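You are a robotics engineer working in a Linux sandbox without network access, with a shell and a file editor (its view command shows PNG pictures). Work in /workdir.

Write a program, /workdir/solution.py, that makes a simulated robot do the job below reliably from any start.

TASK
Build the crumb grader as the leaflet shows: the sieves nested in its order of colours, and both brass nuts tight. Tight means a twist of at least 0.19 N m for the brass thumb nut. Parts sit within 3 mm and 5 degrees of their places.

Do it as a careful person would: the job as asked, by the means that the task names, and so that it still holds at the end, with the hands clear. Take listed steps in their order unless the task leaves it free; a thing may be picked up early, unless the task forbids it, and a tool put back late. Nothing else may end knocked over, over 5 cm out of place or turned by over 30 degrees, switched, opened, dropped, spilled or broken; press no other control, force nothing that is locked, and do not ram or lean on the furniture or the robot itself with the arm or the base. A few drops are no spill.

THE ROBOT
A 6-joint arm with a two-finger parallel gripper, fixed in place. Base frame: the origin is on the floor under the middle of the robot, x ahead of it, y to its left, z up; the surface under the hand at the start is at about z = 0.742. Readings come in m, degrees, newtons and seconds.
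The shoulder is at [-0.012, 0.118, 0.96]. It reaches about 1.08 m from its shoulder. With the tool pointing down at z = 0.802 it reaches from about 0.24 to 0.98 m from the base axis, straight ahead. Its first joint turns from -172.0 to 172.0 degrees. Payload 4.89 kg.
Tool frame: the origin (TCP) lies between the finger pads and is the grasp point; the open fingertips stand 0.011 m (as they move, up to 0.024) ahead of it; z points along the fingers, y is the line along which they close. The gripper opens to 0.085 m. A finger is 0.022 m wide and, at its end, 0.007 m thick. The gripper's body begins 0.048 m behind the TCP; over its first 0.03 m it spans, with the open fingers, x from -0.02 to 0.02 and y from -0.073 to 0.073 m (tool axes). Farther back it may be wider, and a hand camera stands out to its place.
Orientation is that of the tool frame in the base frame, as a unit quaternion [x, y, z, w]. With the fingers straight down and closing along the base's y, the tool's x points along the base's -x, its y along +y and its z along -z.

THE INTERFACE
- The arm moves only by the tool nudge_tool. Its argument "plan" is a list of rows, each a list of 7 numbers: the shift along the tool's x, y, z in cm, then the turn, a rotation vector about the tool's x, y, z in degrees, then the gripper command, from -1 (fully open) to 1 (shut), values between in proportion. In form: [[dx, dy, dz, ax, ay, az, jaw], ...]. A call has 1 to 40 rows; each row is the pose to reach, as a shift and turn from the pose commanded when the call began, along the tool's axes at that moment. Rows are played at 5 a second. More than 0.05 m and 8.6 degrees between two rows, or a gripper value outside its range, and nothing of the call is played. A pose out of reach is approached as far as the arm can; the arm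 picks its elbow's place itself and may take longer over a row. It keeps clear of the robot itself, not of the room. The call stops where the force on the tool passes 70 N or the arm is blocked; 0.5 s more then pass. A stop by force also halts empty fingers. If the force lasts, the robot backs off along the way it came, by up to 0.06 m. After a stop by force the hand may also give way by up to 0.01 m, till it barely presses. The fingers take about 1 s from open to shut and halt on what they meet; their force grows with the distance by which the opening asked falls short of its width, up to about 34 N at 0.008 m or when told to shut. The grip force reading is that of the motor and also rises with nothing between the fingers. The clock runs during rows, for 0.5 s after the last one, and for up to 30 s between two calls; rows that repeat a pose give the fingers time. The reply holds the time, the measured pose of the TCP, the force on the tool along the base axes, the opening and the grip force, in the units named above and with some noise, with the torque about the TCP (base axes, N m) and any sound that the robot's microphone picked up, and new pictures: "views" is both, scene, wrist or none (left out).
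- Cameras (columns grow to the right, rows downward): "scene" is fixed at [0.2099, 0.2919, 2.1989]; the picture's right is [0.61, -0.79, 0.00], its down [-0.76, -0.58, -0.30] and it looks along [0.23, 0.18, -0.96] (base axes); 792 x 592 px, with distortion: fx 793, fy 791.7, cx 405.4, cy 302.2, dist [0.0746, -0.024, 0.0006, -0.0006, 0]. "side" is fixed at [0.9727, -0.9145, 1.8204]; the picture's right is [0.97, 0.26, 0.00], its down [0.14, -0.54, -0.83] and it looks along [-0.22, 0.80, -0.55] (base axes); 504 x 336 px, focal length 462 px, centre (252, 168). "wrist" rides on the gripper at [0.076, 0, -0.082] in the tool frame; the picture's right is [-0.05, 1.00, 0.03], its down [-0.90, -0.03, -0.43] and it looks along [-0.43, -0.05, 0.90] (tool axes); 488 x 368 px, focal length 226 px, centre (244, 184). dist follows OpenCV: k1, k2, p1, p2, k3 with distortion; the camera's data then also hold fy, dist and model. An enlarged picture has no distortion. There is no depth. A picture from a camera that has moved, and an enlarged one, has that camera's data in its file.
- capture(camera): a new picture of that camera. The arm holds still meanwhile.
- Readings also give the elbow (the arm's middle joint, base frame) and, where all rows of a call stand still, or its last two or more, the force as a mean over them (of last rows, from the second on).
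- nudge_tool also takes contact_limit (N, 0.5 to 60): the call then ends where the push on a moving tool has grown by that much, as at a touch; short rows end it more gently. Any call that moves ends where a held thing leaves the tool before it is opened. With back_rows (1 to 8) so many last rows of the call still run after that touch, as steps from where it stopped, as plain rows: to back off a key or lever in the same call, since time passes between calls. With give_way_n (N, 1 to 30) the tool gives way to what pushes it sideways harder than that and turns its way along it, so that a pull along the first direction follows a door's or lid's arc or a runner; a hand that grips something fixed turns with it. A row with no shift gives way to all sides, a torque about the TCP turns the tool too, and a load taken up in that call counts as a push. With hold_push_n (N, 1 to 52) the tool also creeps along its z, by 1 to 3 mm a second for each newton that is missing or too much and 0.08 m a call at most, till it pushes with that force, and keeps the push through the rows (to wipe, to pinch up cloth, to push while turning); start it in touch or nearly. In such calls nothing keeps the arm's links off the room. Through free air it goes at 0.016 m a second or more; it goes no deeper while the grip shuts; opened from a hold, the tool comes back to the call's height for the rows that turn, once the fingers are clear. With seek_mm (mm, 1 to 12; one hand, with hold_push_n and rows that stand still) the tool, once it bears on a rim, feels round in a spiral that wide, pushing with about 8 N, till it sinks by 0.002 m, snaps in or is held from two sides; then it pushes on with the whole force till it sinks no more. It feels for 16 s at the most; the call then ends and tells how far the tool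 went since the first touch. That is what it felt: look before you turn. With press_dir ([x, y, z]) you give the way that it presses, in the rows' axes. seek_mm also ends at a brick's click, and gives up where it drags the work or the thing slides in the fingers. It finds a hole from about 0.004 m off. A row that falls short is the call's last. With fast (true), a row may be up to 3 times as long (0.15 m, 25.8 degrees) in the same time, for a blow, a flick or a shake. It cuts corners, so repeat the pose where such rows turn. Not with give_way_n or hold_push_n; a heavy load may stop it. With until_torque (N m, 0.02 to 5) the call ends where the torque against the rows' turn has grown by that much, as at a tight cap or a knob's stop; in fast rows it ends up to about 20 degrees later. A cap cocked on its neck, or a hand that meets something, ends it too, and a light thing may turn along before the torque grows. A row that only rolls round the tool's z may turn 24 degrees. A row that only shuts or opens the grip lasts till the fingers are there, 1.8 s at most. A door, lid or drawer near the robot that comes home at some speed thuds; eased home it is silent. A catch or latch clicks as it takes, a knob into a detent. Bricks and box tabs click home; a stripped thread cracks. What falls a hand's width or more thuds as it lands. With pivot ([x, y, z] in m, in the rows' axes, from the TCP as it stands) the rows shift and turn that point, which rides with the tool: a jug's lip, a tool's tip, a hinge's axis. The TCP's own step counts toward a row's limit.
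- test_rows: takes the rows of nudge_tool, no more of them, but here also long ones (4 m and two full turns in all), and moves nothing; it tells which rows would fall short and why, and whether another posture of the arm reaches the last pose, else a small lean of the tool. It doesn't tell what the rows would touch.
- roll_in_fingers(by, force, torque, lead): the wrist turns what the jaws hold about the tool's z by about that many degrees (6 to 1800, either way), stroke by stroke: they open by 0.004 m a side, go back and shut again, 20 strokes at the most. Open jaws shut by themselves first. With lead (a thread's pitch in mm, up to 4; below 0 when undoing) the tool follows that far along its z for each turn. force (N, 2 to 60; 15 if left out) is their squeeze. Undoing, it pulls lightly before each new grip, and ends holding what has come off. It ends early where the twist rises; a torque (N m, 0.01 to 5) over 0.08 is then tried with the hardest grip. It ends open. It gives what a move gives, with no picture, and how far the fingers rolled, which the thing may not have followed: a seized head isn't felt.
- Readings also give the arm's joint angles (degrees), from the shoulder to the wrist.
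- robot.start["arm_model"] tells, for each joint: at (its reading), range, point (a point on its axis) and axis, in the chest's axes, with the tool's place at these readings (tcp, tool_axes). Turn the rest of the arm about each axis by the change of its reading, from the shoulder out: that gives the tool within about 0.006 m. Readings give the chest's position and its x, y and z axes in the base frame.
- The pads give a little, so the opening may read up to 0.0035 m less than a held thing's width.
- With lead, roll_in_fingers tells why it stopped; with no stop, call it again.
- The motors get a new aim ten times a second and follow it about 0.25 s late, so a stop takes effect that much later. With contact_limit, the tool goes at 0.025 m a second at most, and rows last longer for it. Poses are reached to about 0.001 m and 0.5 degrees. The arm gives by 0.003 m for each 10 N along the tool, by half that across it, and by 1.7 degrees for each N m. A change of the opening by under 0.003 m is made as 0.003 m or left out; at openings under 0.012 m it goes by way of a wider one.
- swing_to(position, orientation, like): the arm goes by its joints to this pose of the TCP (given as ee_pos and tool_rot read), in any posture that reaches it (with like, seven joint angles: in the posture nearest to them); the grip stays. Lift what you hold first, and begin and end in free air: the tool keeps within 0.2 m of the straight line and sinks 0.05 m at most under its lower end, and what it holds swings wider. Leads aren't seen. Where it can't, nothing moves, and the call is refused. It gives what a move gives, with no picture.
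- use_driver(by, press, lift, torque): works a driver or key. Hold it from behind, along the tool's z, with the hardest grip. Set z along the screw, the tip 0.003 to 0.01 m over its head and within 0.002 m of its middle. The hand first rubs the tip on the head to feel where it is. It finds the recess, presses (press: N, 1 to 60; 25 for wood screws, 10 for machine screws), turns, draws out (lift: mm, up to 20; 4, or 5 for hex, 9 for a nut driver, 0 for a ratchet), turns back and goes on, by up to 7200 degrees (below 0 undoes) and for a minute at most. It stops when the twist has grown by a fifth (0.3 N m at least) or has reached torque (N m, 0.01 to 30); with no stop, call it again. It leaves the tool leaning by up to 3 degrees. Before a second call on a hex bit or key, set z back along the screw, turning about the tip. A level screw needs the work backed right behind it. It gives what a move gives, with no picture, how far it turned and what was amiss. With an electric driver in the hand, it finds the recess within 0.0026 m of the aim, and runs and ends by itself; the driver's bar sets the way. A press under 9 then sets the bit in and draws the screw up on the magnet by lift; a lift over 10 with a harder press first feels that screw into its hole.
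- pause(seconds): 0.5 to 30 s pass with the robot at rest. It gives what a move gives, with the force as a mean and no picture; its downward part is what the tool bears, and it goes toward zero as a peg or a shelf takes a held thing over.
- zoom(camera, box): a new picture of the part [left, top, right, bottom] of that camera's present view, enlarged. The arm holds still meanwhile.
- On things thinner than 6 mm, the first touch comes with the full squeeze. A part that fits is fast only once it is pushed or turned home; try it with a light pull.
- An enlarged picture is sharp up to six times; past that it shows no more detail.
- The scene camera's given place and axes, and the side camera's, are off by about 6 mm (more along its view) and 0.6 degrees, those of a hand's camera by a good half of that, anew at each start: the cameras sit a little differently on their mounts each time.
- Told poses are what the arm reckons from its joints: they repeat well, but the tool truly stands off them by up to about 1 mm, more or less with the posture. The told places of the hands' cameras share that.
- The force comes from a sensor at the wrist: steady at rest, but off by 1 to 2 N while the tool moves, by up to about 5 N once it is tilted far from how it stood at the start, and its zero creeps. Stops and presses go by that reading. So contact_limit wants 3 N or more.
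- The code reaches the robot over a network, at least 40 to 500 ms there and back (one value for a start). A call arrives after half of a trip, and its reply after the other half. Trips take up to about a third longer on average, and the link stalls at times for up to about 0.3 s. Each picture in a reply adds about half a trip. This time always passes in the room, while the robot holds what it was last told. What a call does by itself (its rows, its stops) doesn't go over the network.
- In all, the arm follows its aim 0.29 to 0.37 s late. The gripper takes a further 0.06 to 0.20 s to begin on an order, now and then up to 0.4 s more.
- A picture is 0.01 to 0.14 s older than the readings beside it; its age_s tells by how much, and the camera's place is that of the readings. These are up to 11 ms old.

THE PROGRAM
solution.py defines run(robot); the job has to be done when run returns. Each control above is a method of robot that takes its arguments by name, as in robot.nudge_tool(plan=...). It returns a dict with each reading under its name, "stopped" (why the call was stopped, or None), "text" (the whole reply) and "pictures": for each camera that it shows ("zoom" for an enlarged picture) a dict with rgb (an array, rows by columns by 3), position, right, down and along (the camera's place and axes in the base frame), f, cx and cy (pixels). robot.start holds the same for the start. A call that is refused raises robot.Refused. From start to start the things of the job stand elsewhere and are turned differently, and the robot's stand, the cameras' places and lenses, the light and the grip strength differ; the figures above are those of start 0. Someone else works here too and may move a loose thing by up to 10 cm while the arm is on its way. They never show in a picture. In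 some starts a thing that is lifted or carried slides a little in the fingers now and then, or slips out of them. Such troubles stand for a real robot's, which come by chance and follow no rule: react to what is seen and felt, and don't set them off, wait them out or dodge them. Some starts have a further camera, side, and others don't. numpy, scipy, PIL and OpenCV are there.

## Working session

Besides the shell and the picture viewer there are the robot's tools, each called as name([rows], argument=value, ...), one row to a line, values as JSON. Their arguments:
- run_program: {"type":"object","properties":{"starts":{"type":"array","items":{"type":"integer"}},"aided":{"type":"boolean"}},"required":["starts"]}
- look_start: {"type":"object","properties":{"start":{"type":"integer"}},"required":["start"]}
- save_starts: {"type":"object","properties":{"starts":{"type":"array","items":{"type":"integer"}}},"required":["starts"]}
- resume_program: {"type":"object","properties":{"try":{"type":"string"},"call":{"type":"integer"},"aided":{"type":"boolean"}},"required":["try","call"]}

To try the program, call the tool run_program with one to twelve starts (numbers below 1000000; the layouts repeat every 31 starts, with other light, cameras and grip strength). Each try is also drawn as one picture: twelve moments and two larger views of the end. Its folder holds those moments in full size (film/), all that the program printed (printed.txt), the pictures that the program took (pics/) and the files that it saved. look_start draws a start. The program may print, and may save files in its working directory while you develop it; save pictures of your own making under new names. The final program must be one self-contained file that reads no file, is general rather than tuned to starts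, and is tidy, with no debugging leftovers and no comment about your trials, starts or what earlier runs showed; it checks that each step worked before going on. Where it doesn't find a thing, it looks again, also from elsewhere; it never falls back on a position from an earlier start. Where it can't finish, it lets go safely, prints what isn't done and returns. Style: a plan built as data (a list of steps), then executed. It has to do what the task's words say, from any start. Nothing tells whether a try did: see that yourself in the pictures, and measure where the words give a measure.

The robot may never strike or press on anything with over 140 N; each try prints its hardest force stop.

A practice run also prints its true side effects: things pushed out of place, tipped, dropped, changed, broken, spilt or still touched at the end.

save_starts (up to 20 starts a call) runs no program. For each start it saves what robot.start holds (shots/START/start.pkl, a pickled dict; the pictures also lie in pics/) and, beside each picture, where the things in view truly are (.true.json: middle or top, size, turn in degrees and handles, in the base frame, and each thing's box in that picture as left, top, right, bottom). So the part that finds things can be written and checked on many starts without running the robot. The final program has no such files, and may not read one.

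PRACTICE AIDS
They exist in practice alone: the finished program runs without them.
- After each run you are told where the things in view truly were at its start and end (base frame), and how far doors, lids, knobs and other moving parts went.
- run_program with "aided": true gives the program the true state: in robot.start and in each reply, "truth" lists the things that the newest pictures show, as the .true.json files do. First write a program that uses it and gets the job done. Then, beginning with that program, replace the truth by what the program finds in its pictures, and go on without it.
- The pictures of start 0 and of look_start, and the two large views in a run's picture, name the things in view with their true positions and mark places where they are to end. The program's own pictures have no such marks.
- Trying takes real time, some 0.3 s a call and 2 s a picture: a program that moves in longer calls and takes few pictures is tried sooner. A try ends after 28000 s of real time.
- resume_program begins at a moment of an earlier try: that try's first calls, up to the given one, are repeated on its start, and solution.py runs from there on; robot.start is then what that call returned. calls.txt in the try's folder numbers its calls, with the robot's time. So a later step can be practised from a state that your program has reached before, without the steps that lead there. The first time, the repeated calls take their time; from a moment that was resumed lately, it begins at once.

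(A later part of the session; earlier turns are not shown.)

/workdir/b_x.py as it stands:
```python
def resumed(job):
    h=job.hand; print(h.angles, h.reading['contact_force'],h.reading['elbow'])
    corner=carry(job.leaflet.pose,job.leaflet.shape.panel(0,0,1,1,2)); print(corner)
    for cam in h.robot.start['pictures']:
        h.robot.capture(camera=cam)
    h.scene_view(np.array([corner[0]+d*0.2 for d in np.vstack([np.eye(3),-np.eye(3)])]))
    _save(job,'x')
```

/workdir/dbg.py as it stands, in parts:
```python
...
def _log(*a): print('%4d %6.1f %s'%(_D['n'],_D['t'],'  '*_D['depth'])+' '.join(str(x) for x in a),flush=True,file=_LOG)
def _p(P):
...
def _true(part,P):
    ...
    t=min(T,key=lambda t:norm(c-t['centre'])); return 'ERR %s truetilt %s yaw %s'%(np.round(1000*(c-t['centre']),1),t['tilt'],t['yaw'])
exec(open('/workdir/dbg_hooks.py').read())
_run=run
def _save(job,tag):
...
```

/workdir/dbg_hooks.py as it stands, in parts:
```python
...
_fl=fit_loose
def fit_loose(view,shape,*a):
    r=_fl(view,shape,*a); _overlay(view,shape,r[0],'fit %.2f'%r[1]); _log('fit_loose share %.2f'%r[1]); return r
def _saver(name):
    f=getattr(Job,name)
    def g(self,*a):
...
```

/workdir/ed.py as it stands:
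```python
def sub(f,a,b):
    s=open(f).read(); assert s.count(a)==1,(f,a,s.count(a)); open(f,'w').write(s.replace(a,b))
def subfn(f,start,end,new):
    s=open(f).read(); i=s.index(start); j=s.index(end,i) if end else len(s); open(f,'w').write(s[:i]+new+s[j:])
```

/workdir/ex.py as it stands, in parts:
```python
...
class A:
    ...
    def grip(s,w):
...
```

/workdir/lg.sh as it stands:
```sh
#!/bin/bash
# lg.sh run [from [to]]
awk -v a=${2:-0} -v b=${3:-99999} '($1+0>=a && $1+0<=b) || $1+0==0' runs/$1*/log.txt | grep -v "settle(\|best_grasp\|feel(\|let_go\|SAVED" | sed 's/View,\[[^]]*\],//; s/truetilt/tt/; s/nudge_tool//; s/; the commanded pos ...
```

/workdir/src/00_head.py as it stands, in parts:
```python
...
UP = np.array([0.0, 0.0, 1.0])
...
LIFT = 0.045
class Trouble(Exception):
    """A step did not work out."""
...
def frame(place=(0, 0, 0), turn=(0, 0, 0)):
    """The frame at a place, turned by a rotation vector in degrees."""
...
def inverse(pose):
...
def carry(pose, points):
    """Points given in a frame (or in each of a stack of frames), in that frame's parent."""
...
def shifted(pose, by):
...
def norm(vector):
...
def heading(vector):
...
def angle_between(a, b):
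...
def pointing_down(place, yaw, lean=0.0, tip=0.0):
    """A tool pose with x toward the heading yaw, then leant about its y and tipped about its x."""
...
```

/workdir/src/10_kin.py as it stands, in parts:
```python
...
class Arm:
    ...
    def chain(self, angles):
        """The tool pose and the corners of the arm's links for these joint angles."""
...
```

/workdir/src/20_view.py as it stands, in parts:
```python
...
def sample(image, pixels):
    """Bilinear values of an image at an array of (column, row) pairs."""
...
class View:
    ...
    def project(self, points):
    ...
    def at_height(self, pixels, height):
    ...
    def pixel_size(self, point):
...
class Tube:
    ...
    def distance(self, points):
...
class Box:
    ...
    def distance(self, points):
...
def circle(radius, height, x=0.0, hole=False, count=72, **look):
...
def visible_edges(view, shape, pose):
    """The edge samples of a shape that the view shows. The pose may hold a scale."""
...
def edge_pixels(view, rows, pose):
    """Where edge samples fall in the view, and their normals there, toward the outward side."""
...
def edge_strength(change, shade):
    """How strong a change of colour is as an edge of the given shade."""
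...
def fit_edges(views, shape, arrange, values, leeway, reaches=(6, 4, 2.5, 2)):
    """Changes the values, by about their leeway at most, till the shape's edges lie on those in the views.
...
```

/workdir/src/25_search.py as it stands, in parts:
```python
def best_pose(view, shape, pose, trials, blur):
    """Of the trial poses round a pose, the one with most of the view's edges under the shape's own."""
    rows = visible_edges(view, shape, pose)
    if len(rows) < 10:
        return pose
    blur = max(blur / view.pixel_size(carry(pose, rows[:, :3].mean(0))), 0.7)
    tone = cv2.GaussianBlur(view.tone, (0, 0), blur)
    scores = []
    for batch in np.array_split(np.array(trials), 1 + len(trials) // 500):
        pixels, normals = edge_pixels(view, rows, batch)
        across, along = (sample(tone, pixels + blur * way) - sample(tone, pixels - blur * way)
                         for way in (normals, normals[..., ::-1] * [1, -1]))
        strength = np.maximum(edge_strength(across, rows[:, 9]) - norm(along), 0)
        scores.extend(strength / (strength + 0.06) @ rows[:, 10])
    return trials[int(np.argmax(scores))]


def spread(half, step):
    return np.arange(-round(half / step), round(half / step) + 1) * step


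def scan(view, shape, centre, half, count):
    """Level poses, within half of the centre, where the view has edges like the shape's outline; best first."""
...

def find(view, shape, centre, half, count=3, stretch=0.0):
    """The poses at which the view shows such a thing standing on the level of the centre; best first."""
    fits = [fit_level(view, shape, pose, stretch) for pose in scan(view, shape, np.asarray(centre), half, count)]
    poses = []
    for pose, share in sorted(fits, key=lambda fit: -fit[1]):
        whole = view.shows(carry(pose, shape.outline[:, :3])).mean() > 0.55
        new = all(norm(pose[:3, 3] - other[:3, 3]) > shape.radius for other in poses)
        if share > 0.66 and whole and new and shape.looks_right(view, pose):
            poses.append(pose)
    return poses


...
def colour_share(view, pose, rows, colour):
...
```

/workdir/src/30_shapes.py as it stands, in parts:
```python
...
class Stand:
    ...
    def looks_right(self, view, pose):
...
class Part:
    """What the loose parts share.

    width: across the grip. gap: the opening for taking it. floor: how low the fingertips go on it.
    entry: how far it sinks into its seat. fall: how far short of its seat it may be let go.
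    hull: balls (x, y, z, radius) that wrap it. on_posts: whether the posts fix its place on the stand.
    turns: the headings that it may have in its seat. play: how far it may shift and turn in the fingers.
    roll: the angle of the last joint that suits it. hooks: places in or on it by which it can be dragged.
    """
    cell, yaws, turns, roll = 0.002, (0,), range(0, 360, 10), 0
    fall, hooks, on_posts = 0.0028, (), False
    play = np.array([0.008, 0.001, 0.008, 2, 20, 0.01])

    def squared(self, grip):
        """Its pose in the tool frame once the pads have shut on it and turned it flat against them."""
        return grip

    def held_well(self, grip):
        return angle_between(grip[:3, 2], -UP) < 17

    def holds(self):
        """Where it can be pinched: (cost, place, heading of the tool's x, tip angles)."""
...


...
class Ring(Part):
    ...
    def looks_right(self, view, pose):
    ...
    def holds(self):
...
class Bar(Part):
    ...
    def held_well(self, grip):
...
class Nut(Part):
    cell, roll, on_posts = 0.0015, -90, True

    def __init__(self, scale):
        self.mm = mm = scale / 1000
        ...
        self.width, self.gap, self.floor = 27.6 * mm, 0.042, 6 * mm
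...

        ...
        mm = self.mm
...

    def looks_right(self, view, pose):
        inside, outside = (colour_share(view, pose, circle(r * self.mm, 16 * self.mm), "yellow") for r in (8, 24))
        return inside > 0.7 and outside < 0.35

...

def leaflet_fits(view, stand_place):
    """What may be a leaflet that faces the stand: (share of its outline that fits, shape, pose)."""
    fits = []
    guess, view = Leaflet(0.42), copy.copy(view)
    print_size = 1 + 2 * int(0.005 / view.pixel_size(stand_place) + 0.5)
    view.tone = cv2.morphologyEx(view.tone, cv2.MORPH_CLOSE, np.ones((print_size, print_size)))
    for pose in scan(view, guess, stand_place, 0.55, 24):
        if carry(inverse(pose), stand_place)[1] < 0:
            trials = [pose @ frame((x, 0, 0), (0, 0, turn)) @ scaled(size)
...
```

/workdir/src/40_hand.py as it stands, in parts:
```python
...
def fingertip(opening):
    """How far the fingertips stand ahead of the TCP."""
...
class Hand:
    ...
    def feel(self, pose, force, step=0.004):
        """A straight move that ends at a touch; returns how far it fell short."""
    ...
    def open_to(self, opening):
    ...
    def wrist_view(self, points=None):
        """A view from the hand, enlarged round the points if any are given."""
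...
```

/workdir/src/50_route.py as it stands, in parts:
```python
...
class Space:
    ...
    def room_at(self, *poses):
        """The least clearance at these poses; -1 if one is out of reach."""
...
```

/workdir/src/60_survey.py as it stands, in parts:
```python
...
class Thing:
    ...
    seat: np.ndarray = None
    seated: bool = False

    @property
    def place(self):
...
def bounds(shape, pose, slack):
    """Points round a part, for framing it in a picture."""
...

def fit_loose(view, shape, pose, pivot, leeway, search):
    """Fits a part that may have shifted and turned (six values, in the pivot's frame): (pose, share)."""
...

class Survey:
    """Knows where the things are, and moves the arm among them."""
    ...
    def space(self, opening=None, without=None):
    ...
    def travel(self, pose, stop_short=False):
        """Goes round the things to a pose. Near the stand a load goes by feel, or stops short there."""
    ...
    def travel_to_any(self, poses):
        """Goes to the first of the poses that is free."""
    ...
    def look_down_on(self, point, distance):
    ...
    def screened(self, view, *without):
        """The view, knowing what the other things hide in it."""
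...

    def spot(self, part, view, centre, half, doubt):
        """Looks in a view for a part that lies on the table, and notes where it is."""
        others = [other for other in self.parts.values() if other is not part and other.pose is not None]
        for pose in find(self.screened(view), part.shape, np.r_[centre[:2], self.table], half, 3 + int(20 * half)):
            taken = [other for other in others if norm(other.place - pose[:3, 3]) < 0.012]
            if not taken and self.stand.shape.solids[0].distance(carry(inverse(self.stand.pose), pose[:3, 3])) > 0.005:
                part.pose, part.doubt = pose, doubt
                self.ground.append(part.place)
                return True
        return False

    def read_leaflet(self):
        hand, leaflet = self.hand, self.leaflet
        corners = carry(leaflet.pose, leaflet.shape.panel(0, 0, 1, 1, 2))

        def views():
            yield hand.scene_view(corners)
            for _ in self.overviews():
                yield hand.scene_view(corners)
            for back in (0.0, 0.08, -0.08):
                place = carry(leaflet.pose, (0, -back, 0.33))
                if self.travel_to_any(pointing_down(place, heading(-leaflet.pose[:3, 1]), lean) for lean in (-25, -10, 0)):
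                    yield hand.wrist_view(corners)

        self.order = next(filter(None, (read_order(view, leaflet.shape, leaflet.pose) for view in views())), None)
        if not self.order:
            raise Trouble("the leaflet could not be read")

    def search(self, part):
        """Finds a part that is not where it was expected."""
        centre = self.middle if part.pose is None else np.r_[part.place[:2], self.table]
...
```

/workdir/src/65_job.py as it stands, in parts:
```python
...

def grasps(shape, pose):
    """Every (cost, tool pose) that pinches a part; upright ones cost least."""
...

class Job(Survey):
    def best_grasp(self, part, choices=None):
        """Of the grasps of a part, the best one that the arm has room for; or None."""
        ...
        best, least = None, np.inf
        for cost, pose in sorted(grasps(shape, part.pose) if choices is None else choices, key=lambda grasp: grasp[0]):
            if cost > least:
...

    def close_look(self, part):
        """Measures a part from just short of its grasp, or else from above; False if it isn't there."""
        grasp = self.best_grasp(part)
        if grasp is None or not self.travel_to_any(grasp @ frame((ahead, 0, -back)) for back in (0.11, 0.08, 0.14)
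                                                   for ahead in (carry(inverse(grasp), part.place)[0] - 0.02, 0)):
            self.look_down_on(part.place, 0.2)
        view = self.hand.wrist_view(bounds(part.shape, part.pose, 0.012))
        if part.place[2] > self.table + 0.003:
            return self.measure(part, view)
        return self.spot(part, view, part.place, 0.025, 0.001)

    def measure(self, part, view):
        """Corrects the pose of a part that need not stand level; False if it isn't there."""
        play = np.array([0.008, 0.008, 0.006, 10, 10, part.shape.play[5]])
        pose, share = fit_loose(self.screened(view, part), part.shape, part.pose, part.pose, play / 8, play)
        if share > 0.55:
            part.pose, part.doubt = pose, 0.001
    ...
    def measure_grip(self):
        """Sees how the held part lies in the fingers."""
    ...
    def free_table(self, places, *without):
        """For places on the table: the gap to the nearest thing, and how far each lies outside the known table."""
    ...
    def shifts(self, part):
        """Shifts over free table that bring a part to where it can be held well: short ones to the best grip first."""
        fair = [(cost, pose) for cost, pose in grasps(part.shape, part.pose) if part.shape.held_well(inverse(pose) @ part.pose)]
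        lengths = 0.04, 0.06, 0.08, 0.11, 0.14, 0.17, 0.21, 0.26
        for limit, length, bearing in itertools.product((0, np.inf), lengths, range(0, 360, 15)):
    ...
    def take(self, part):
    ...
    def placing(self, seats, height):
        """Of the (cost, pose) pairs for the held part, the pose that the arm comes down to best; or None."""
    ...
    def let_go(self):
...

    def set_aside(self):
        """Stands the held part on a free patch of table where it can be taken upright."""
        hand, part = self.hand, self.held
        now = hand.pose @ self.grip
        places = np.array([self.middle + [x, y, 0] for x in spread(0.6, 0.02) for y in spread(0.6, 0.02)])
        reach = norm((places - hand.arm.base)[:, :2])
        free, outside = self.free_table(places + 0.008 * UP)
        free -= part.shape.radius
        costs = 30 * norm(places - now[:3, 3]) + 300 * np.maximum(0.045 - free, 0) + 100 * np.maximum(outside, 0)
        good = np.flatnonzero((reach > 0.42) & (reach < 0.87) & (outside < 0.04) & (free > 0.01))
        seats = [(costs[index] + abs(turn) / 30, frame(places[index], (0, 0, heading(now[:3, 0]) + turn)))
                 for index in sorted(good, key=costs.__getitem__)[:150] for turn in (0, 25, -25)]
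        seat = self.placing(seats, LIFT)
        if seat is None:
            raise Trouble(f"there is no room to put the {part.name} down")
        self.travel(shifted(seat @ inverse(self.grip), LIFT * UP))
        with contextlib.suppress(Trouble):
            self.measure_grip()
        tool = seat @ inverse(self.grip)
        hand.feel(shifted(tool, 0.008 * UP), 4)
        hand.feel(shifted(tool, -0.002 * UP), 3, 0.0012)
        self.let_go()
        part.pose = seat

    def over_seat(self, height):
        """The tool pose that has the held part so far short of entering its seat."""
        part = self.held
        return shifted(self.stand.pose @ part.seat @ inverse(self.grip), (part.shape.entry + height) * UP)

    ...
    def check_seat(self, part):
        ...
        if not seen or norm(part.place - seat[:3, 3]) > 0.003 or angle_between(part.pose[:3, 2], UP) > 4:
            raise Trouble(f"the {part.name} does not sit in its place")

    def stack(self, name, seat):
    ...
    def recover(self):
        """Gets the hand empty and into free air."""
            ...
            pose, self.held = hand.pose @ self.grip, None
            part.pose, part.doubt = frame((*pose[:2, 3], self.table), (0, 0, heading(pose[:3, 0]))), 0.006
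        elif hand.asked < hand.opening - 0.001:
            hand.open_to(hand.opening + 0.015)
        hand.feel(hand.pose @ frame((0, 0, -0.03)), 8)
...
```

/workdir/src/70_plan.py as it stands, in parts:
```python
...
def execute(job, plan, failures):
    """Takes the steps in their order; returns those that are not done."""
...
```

```bash
cd /workdir && export OPENBLAS_NUM_THREADS=1 && cp -r src src_bak_040 && python3 - <<'E'
from ed import *
f='src/25_search.py'
subfn(f,"def best_pose(","def spread(",'''def edge_scores(view, shape, pose, trials, blur):
    """For trial poses round a pose, how much of the view's edges lies under the shape's own."""
    rows = visible_edges(view, shape, pose)
    if len(rows) < 10:
        return np.zeros(len(trials))
    blur = max(blur / view.pixel_size(carry(pose, rows[:, :3].mean(0))), 0.7)
    tone = cv2.GaussianBlur(view.tone, (0, 0), blur)
    scores = []
    for batch in np.array_split(np.array(trials), 1 + len(trials) // 500):
        pixels, normals = edge_pixels(view, rows, batch)
        across, along = (sample(tone, pixels + blur * way) - sample(tone, pixels - blur * way)
                         for way in (normals, normals[..., ::-1] * [1, -1]))
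        strength = np.maximum(edge_strength(across, rows[:, 9]) - norm(along), 0)
        scores.extend(strength / (strength + 0.06) @ rows[:, 10])
    return np.array(scores) / rows[:, 10].sum()


def best_pose(view, shape, pose, trials, blur):
    scores = edge_scores(view, shape, pose, trials, blur)
    return trials[scores.argmax()] if scores.any() else pose


''')
sub(f,'''def find(view, shape, centre''','''def fit_loose(view, shape, pose, pivot, leeway, search, scopes=(0.4, 1, 1), count=2000):
    """Fits a part that may have shifted and turned (six values, in the pivot's frame): (pose, share)."""
    local = inverse(pivot) @ pose

    def arrange(values):
        return [pivot @ frame(values[:3], values[3:]) @ local]

    best = fit_edges([view], shape, arrange, np.zeros(6), leeway)
    chance = np.random.default_rng(0)
    for scope in scopes:
        if best[1] > 0.8:
            break
        values = np.zeros(6)
        for shrink, blur in ((1, 0.0016), (0.4, 0.001), (0.15, 0.0005)):
            trials = values + chance.uniform(-1, 1, (count, 6)) * search * scope * shrink
            poses = [arrange(trial)[0] for trial in trials]
            values = trials[edge_scores(view, shape, arrange(values)[0], poses, blur).argmax()]
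        best = max(best, fit_edges([view], shape, arrange, values, leeway), key=lambda fit: fit[1])
    return arrange(best[0])[0], best[1]


def resting(shape, turned):
    """The pose of a part that is turned so and lies on the level of the origin, its middle over the origin."""
    pose = shifted(turned, -carry(turned, shape.height / 2 * UP))
    return shifted(pose, -np.min(carry(pose, shape.hull[:, :3])[:, 2] - shape.hull[:, 3]) * UP)


def fit_fallen(view, shape, level):
    """Fits a part that lies about a level pose, but tilted any way in which it can come to rest: (pose, share)."""
    step, guesses, fits = 0.001 + shape.radius / 25, [], []
    for tilt in shape.tilts:
        for bearing in range(0, 360, 15 if tilt > 40 else 30)[:None if tilt % 180 else 1]:
            pose = level @ resting(shape, frame(turn=tilt * frame(turn=(0, 0, bearing))[:3, 0]))
            trials = [shifted(pose, (x, y, 0)) for x in spread(5 * step, step) for y in spread(5 * step, step)]
            scores = edge_scores(view, shape, pose, trials, 0.6 * step)
            guesses.append((scores.max(), trials[scores.argmax()]))
    play = np.array([step, step, 0.004, 8, 8, 6])
    for _, pose in sorted(guesses, key=lambda guess: -guess[0])[:6]:
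        fits.append(fit_loose(view, shape, pose, frame(carry(pose, shape.height / 2 * UP)), play / 4, play, (1,), 400))
    return max(fits, key=lambda fit: fit[1])


def find(view, shape, centre''')
f='src/60_survey.py'
subfn(f,"def fit_loose(","class Survey:","")
sub(f,"    seated: bool = False\n","    seated: bool = False\n    fallen: bool = False\n")
subfn(f,"    def spot(self, part","    def read_leaflet",'''    def spot(self, part, view, centre, half, doubt):
        """Looks in a view for a loose part, and notes where it is."""
        view, count = self.screened(view), 3 + int(20 * half)
        others = [other for other in self.parts.values() if other is not part and other.pose is not None]

        def vacant(pose):
            return all(norm(other.place - pose[:3, 3]) > 0.012 for other in others)

        if part.fallen:
            levels = itertools.chain(*(scan(view, part.shape, place, half, count) for place in self.landings(view, centre)))
            fits = [fit_fallen(view, part.shape, level) for level in itertools.islice(
                (level for level in levels if vacant(level) and part.shape.has_its_colour(view, level)), 8)]
            poses = [pose for pose, share in sorted(fits, key=lambda fit: -fit[1])
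                     if share > 0.6 and part.shape.looks_right(view, pose)]
        else:
            poses = [pose for pose in find(view, part.shape, np.r_[centre[:2], self.table], half, count)
                     if self.stand.shape.solids[0].distance(carry(inverse(self.stand.pose), pose[:3, 3])) > 0.005]
        for pose in filter(vacant, poses):
            part.pose, part.doubt = pose, doubt
            self.ground.append(part.place)
            return True
        return False

    def landings(self, view, place):
        """Where the line of sight to a place meets the levels on which a part can land."""
        top = max([part.seat[2, 3] + part.shape.entry + 0.003 for part in self.seated if not part.shape.on_posts], default=0)
        places = [view.at_height(view.project(place), self.table + height) for height in (0, 0.021, top)]
        return places[:2 + (top > 0 and norm((places[2] - self.stand.place)[:2]) < 0.2)]

''')
E
python3 - <<'E'
from ed import *
f='src/60_survey.py'
subfn(f,"    def landings(","    def read_leaflet",'''    def landings(self, view, place, part):
        """Where the line of sight to a place meets the levels on which a part can land: table, plate and stack."""
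        heights = 0, 0.021, min(part.seat[2, 3], 150 * part.shape.mm)
        places = [view.at_height(view.project(place), self.table + height) for height in heights]
        return places[:2 + (norm((places[2] - self.stand.place)[:2]) < 0.15)]

''')
sub(f,'''            levels = itertools.chain(*(scan(view, part.shape, place, half, count) for place in self.landings(view, centre)))
            fits = [fit_fallen(view, part.shape, level) for level in itertools.islice(
                (level for level in levels if vacant(level) and part.shape.has_its_colour(view, level)), 8)]
''','''            fits = []
            for place in self.landings(view, centre, part):
                levels = [level for level in scan(view, part.shape, place, half, count)
                          if vacant(level) and colour_share(view, level, part.shape.hull, part.shape.colour) > 0.15]
                fits += [fit_fallen(view, part.shape, level) for level in levels[:2]]
''')
f='src/30_shapes.py'
sub(f,"    fall, hooks, on_posts = 0.0028, (), False\n","    fall, hooks, on_posts = 0.0028, (), False\n    colour, tilts = \"grey\", (0, 11, 22, 34)\n")
sub(f,"hooks: places in or on it by which it can be dragged.\n","hooks: places in or on it by which it can be dragged.\n    tilts: how far it may lie tilted after a fall.\n")
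sub(f,"    cell, roll, on_posts = 0.0015, -90, True\n","    cell, roll, on_posts = 0.0015, -90, True\n    colour, tilts = \"yellow\", (0, 50, 90, 180)\n")
sub(f,'''        inside, outside = (colour_share(view, pose, circle(r * self.mm, 16 * self.mm), "yellow") for r in (8, 24))
''','''        head = frame(carry(pose, 14 * self.mm * UP))
        inside, outside = (colour_share(view, head, circle(radius * self.mm, 0), self.colour) for radius in (6, 24))
''')
f='src/65_job.py'
subfn(f,"def grasps(shape, pose):","class Job(",'''def grasps(shape, pose, table):
    """Every (cost, tool pose) that pinches a part; upright ones cost least.

    A nut on its head is taken aslant, so that it can be laid on its side and stood up from there.
    """
    corners = np.array([(x, y * (opening / 2 + 0.007), fingertip(opening))
                        for opening in (shape.width, shape.gap) for x in (-0.011, 0.011) for y in (-1, 1)])
    leans = 0, 8, -8, 15, -15, 22, -22, 29, -29, 36, -36, 43, -43, 50, -50
    if pose[2, 2] < -0.5:
        pose, leans = pose @ frame((shape.floor + shape.height) * UP, (0, 180, 0)), leans[-4:]
    for cost, place, yaw, tips in shape.holds():
        for lean, tip in itertools.product(leans, tips):
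            tool = pointing_down((0, 0, 0), yaw, lean, tip)
            slant = np.hypot(lean, tip)
            tool[2, 3] = max(shape.floor - 0.0001 * slant, 0.0015) - carry(tool, corners[:4])[:, 2].min()
            tool[:2, 3] = place[:2] - tool[:2, 2] * (place[2] - tool[2, 3]) / tool[2, 2]
            tool = pose @ tool
            rise = max(table + 0.0009 - carry(tool, corners)[:, 2].min(), 0)
            effort = slant + abs(lean) / 2 + 20 * (lean != 0) + 3 * max(angle_between(tool[:3, 2], -UP) - 42, 0)
            if rise < 0.007:
                yield cost + effort + round(1000 * rise + 20 * abs(tool[2, 1]), 3), shifted(tool, rise * UP)


''')
sub(f,"sorted(grasps(shape, part.pose) if choices","sorted(grasps(shape, part.pose, self.table) if choices")
sub(f,"        fair = [(cost, pose) for cost, pose in grasps(part.shape, part.pose) if part.shape.held_well(inverse(pose) @ part.pose)]\n",
"        fair = [(cost, pose) for cost, pose in grasps(part.shape, part.pose, self.table)\n                if part.shape.held_well(inverse(pose) @ part.pose)]\n")
subfn(f,"    def close_look(self, part):","    def measure(self, part",'''    def close_look(self, part):
        """Measures a part from just short of its grasp, or else from above; False if it isn't there."""
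        if part.fallen:
            middle = carry(part.pose, part.shape.height / 2 * UP)
            self.look_down_on(middle, 0.18)
            if not self.spot(part, self.hand.wrist_view(bounds(part.shape, part.pose, 0.02)), middle, 0.03, 0.002):
                return False
            part.fallen = angle_between(part.pose[:3, 2], UP) > 5 or part.place[2] > self.table + 0.005
        grasp = self.best_grasp(part)
        if grasp is None or not self.travel_to_any(grasp @ frame((ahead, 0, -back)) for back in (0.11, 0.08, 0.14)
                                                   for ahead in (carry(inverse(grasp), part.place)[0] - 0.02, 0)):
            self.look_down_on(part.place, 0.2)
        view = self.hand.wrist_view(bounds(part.shape, part.pose, 0.012))
        return self.measure(part, view) if part.fallen else self.spot(part, view, part.place, 0.025, 0.001)

''')
subfn(f,"    def set_aside(self):","    def over_seat",'''    def set_aside(self):
        """Stands the held part on a free patch of table where it can be taken upright, or lays it on its side."""
        hand, part = self.hand, self.held
        now, fingers = hand.pose @ self.grip, self.grip[2, :3]
        underside = fingers * [1, 1, 0] if fingers[2] > 0 else -UP
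        righted = frame(turn=Rotation.align_vectors([-UP], [now[:3, :3] @ underside])[0].as_rotvec(degrees=True)) @ now
        rest = resting(part.shape, righted)
        places = np.array([self.middle + [x, y, 0] for x in spread(0.6, 0.02) for y in spread(0.6, 0.02)])
        reach = norm((places - hand.arm.base)[:, :2])
        free, outside = self.free_table(places + 0.008 * UP)
        free -= part.shape.radius
        costs = 30 * norm(places - now[:3, 3]) + 300 * np.maximum(0.045 - free, 0) + 100 * np.maximum(outside, 0)
        good = np.flatnonzero((reach > 0.42) & (reach < 0.87) & (outside < 0.04) & (free > 0.01))
        seats = [(costs[index] + abs(turn) / 30, frame(places[index], (0, 0, turn)) @ rest)
                 for index in sorted(good, key=costs.__getitem__)[:150] for turn in (0, 25, -25, 70, -70, 125, -125, 180)]
        seat = self.placing(seats, LIFT)
        if seat is None:
            raise Trouble(f"there is no room to put the {part.name} down")
        self.travel(shifted(seat @ inverse(self.grip), LIFT * UP))
        with contextlib.suppress(Trouble):
            self.measure_grip()
        tool = seat @ inverse(self.grip)
        hand.feel(shifted(tool, 0.008 * UP), 4)
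        hand.feel(shifted(tool, -0.002 * UP), 3, 0.0012)
        self.let_go()
        part.pose = seat

''')
sub(f,'''            raise Trouble(f"the {part.name} does not sit in its place")''','''            part.fallen = True
            raise Trouble(f"the {part.name} does not sit in its place")''')
sub(f,'''heading(pose[:3, 0]))), 0.006
''','''heading(pose[:3, 0]))), 0.006
            part.fallen = True
''')
sub('dbg_hooks.py',"    r=_fl(view,shape,*a); _overlay","    r=_fl(view,shape,*a)\n    if len(a)>4: return r\n    _overlay")
open('dbg_hooks.py','a').write('''_ff=fit_fallen
def fit_fallen(view,shape,level):
    r=_ff(view,shape,level); _log('fit_fallen',_p(level),'->',_p(r[0]),'zz%.2f share %.2f'%(r[0][2,2],r[1])); return r
''')
E
python3 -c "import scipy;print(scipy.__version__)"; ls runs/039_start25/*.pkl | tail -14 | head -4
cat > b_drop.py <<'E'
def resumed(job):
    hand=job.hand; part=job.held or job.parts[NAME]; rng=np.random.default_rng(SEED)
    if job.held: job.recover()
    def fetch(job):
        for _ in range(4):
            job.take(part)
            if part.shape.held_well(job.grip): return
            job.set_aside()
        raise Trouble('no grip')
    for k in range(N):
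        _save(job,'x'); _log('SAVED round',k)
        if execute(job,[('fetch %d'%k,fetch)],(Trouble,hand.robot.Refused)) or k==N-1: return
        sp=job.space()
        for _ in range(500):
            P=DROP(job,part,rng,k)@inverse(job.grip)
            if sp.room_at(P)>0.01: break
        job.travel(P); hand.open_to(part.shape.gap); hand.robot.pause(seconds=1.5); hand.robot.capture(camera='wrist'); _log('DROPPED',_true(part,hand.pose@job.grip)); job.recover()
E
cat b_drop.py > b_x.py; cat >> b_x.py <<'E'
NAME,SEED,N,TRIES='second nut',1,5,2
def DROP(job,part,rng,k):
    return frame((0.5,0.3,job.table+0.12),(0,0,rng.uniform(0,360)))@frame(turn=(rng.uniform(20,50),0,0))
E
./mkr.sh b_x.py runs/039_start25/state_296.pkl
```

```text
1.16.1
runs/039_start25/state_216.pkl
runs/039_start25/state_238.pkl
runs/039_start25/state_284.pkl
runs/039_start25/state_296.pkl
2006 solution.py
```

resume_program(try="runs/039_start25", call=296, aided=true)

```text
start 25: the program ran to its end; ended at 889 s after 41 calls; force stops 0; side effects: none; picture: runs/041_start25/film.png
truly, at the start (base frame, m): sieve stand middle [0.52, 0.509, 0.827], turned 139.0 degrees; bottom pan middle [0.28, 0.491, 0.76], turned 152.0 degrees; blue sieve middle [0.797, 0.375, 0.76], turned -128.0 degrees; green sieve middle [0.558, 0.135, 0.76], turned 5.0 degrees; yellow sieve middle [0.635, 0.317, 0.76], turned 117.0 degrees; red sieve middle [0.074, 0.734, 0.76], turned 58.0 degrees; sieve lid middle [0.344, 0.688, 0.76], turned -137.0 degrees; clamp bar middle [0.399, 0.883, 0.749], turned 137.0 degrees; brass thumb nut middle [0.459, 0.243, 0.754], turned -99.0 degrees; brass thumb nut middle [0.674, 0.4, 0.754], turned -140.0 degrees
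truly, at the end (base frame, m): sieve stand middle [0.519, 0.509, 0.827], turned 139.0 degrees; bottom pan middle [0.519, 0.508, 0.777], turned 82.0 degrees; blue sieve middle [0.52, 0.508, 0.801], turned -167.0 degrees; green sieve middle [0.52, 0.509, 0.825], turned 14.0 degrees; yellow sieve middle [0.519, 0.509, 0.849], turned 125.0 degrees; red sieve middle [0.52, 0.508, 0.872], turned 12.0 degrees; sieve lid middle [0.519, 0.508, 0.897], turned -157.0 degrees; clamp bar middle [0.52, 0.509, 0.896], turned 139.0 degrees; brass thumb nut middle [0.497, 0.421, 0.756], turned -139.0 degrees; brass thumb nut middle [0.467, 0.554, 0.911], turned -51.0 degrees; grader leaflet middle [0.67, 0.659, 0.879], turned -45.0 degrees
```

```bash
cd /workdir; W=170 ./lg.sh 041 | grep -v "contact_limit\|fit_loose" | head -90
```

```text
 296 0.0 recover()
 298 776.5 take(second nut)
 301 787.3 spot(second nut,0.0300,0.0020) -> False [518.4 410.1 743.8|yaw18.9 tilt0.0]
 301 787.3 search(second nut)
 302 787.3 fit_fallen [519.9 362.1 743.8|yaw0.0 tilt0.0] -> [523.6 370.8 758.4|yaw-14.1 tilt88.8] zz0.02 share 0.94
 302 787.3 fit_fallen [521.4 356.1 743.8|yaw0.0 tilt0.0] -> [523.7 369.9 757.1|yaw-14.1 tilt88.7] zz0.02 share 0.94
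 302 787.3 fit_fallen [517.5 372.4 764.8|yaw0.0 tilt0.0] -> [518.4 367.9 761.5|yaw0.1 tilt5.9] zz0.99 share 0.61
 302 787.3 fit_fallen [516.0 378.4 764.8|yaw0.0 tilt0.0] -> [519.6 381.9 776.3|yaw-5.9 tilt81.1] zz-0.15 share 0.68
 302 787.3 fit_fallen [504.8 460.3 892.1|yaw0.0 tilt0.0] -> [506.2 465.3 907.0|yaw-38.6 tilt88.3] zz0.03 share 0.81
 302 787.3 spot(second nut,0.2000,0.0030) -> True [523.6 370.8 758.4|yaw-14.1 tilt88.8]ERR [0.2 1.7 0.6] tt 90 yaw 167.0 cpu4.9
 304 796.2 fit_fallen [521.2 359.9 743.8|yaw0.0 tilt0.0] -> [523.1 369.4 756.3|yaw-12.3 tilt88.3] zz0.03 share 0.79
 304 796.2 fit_fallen [515.2 361.4 743.8|yaw0.0 tilt0.0] -> [523.1 369.3 756.1|yaw-12.1 tilt88.1] zz0.03 share 0.77
 304 796.2 fit_fallen [519.1 364.5 764.8|yaw0.0 tilt0.0] -> [515.4 350.5 769.6|yaw-5.5 tilt52.7] zz0.61 share 0.31
 304 796.2 fit_fallen [514.6 369.0 764.8|yaw0.0 tilt0.0] -> [521.5 375.5 774.5|yaw-11.8 tilt83.6] zz-0.11 share 0.40
 304 796.2 spot(second nut,0.0300,0.0020) -> True [523.1 369.4 756.3|yaw-12.3 tilt88.3]ERR [ 0. 0.2 -1.4] tt 90 yaw 167.0 cpu4.9
 306 808.1 measure(second nut,View) -> True in stand [-77.8 -72.7 -148.6|yaw-32.4 tilt89.6] ERR [-0.2 -0. 0.3] tt 90 yaw 167.0
 314 825.4 measure_grip() -> None grip[-9.1 -0.1 28.7|yaw-99.7 tilt50.3] op26.8 ERR [-0.4 -0.1 -0.4] tt 90 yaw 167.0
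 315 828.9 set_aside()
 318 836.7 measure_grip() -> None grip[-9.2 -0.1 30.3|yaw-100.4 tilt46.9] op26.8 ERR [-0.7 0. -1.3] tt 1 yaw -130.0
 322 848.7 take(second nut)
 325 855.7 fit_fallen [483.3 353.2 743.8|yaw0.0 tilt0.0] -> [482.6 353.9 743.6|yaw0.0 tilt2.8] zz1.00 share 0.86
 325 855.7 fit_fallen [484.8 347.2 743.8|yaw0.0 tilt0.0] -> [482.6 353.9 743.6|yaw0.0 tilt2.8] zz1.00 share 0.89
 325 855.7 fit_fallen [485.5 347.1 764.8|yaw0.0 tilt0.0] -> [483.1 348.8 756.8|yaw1.4 tilt5.7] zz1.00 share 0.49
 325 855.7 fit_fallen [490.0 342.6 764.8|yaw0.0 tilt0.0] -> [482.8 349.1 756.6|yaw2.1 tilt6.3] zz0.99 share 0.45
 325 855.7 spot(second nut,0.0300,0.0020) -> True [482.6 353.9 743.6|yaw0.0 tilt2.8]ERR [-0.2 0.5 -1. ] tt 0 yaw -131.0 cpu4.5
 327 863.4 spot(second nut,0.0250,0.0010) -> True [482.8 352.8 743.8|yaw-0.0 tilt0.0]ERR [-0.2 -0.2 -0.8] tt 0 yaw -131.0
 335 880.4 measure_grip() -> None grip[-0.4 0.1 29.9|yaw-60.0 tilt0.1] op26.8 ERR [-0.3 -0.3 -0.9] tt 0 yaw -131.0
 337 888.5 . {} z856.6 F [-0.4, 0.4, 1.0] T [0.0, -0.1, -0.01] op0.0 g 30.1 stopped in row 17: the held thing left the tool
 337 888.5 TROUBLE stopped in row 17: the held thing left the tool
 337 888.5 END cpu 18
```

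```bash
cd /workdir && wc -l src/*.py && cat build.sh mkr.sh b_drop.py && cat b_x.py | tail -30
```

```text
   88 src/00_head.py
   61 src/10_kin.py
  247 src/20_view.py
  166 src/25_search.py
  260 src/30_shapes.py
  164 src/40_hand.py
  108 src/50_route.py
  301 src/60_survey.py
  385 src/65_job.py
   55 src/70_plan.py
 1835 total
#!/bin/bash
# build.sh [dev [resume.py]]
cd /workdir; cat src/*.py > solution.py
if [ "$1" = dev ]; then python3 - <<'PY'
d=open('/workdir/dbg.py').read().replace("exec(open('/workdir/dbg_hooks.py').read())",open('/workdir/dbg_hooks.py').read())
open('/workdir/solution.py','a').write(d)
PY
[ -n "$2" ] && cat $2 >> solution.py
else python3 -c "s=open('/workdir/solution.py').read().rstrip()+'\n';open('/workdir/solution.py','w').write(s)"; fi
python3 -m py_compile solution.py && wc -l solution.py
#!/bin/bash
# mkr.sh body.py statepath
(echo "RESUME='/workdir/$2'"; cat <<'F'
def tr():
    T=_D['truth']; T=T['things'] if isinstance(T,dict) else T
    s=[t['yaw'] for t in T if t['name']=='sieve stand'][0]
    return 'stand %.0f nuts %s'%(s,[(t['yaw']-s)%360 for t in T if t['name']=='brass thumb nut'])
F
cat $1) > r1.py; ./build.sh dev r1.py
def resumed(job):
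    hand=job.hand; part=job.held or job.parts[NAME]; rng=np.random.default_rng(SEED)
    if job.held: job.recover()
    def fetch(job):
        for _ in range(4):
            job.take(part)
            if part.shape.held_well(job.grip): return
            job.set_aside()
        raise Trouble('no grip')
    for k in range(N):
        _save(job,'x'); _log('SAVED round',k)
        if execute(job,[('fetch %d'%k,fetch)],(Trouble,hand.robot.Refused)) or k==N-1: return
        sp=job.space()
        for _ in range(500):
            P=DROP(job,part,rng,k)@inverse(job.grip)
            if sp.room_at(P)>0.01: break
        job.travel(P); hand.open_to(part.shape.gap); hand.robot.pause(seconds=1.5); hand.robot.capture(camera='wrist'); _log('DROPPED',_true(part,hand.pose@job.grip)); job.recover()
def resumed(job):
    hand=job.hand; part=job.held or job.parts[NAME]; rng=np.random.default_rng(SEED)
    if job.held: job.recover()
    def fetch(job):
        for _ in range(4):
            job.take(part)
            if part.shape.held_well(job.grip): return
            job.set_aside()
        raise Trouble('no grip')
    for k in range(N):
        _save(job,'x'); _log('SAVED round',k)
        if execute(job,[('fetch %d'%k,fetch)],(Trouble,hand.robot.Refused)) or k==N-1: return
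        sp=job.space()
        for _ in range(500):
            P=DROP(job,part,rng,k)@inverse(job.grip)
            if sp.room_at(P)>0.01: break
        job.travel(P); hand.open_to(part.shape.gap); hand.robot.pause(seconds=1.5); hand.robot.capture(camera='wrist'); _log('DROPPED',_true(part,hand.pose@job.grip)); job.recover()
NAME,SEED,N,TRIES='second nut',1,5,2
def DROP(job,part,rng,k):
    return frame((0.5,0.3,job.table+0.12),(0,0,rng.uniform(0,360)))@frame(turn=(rng.uniform(20,50),0,0))
```

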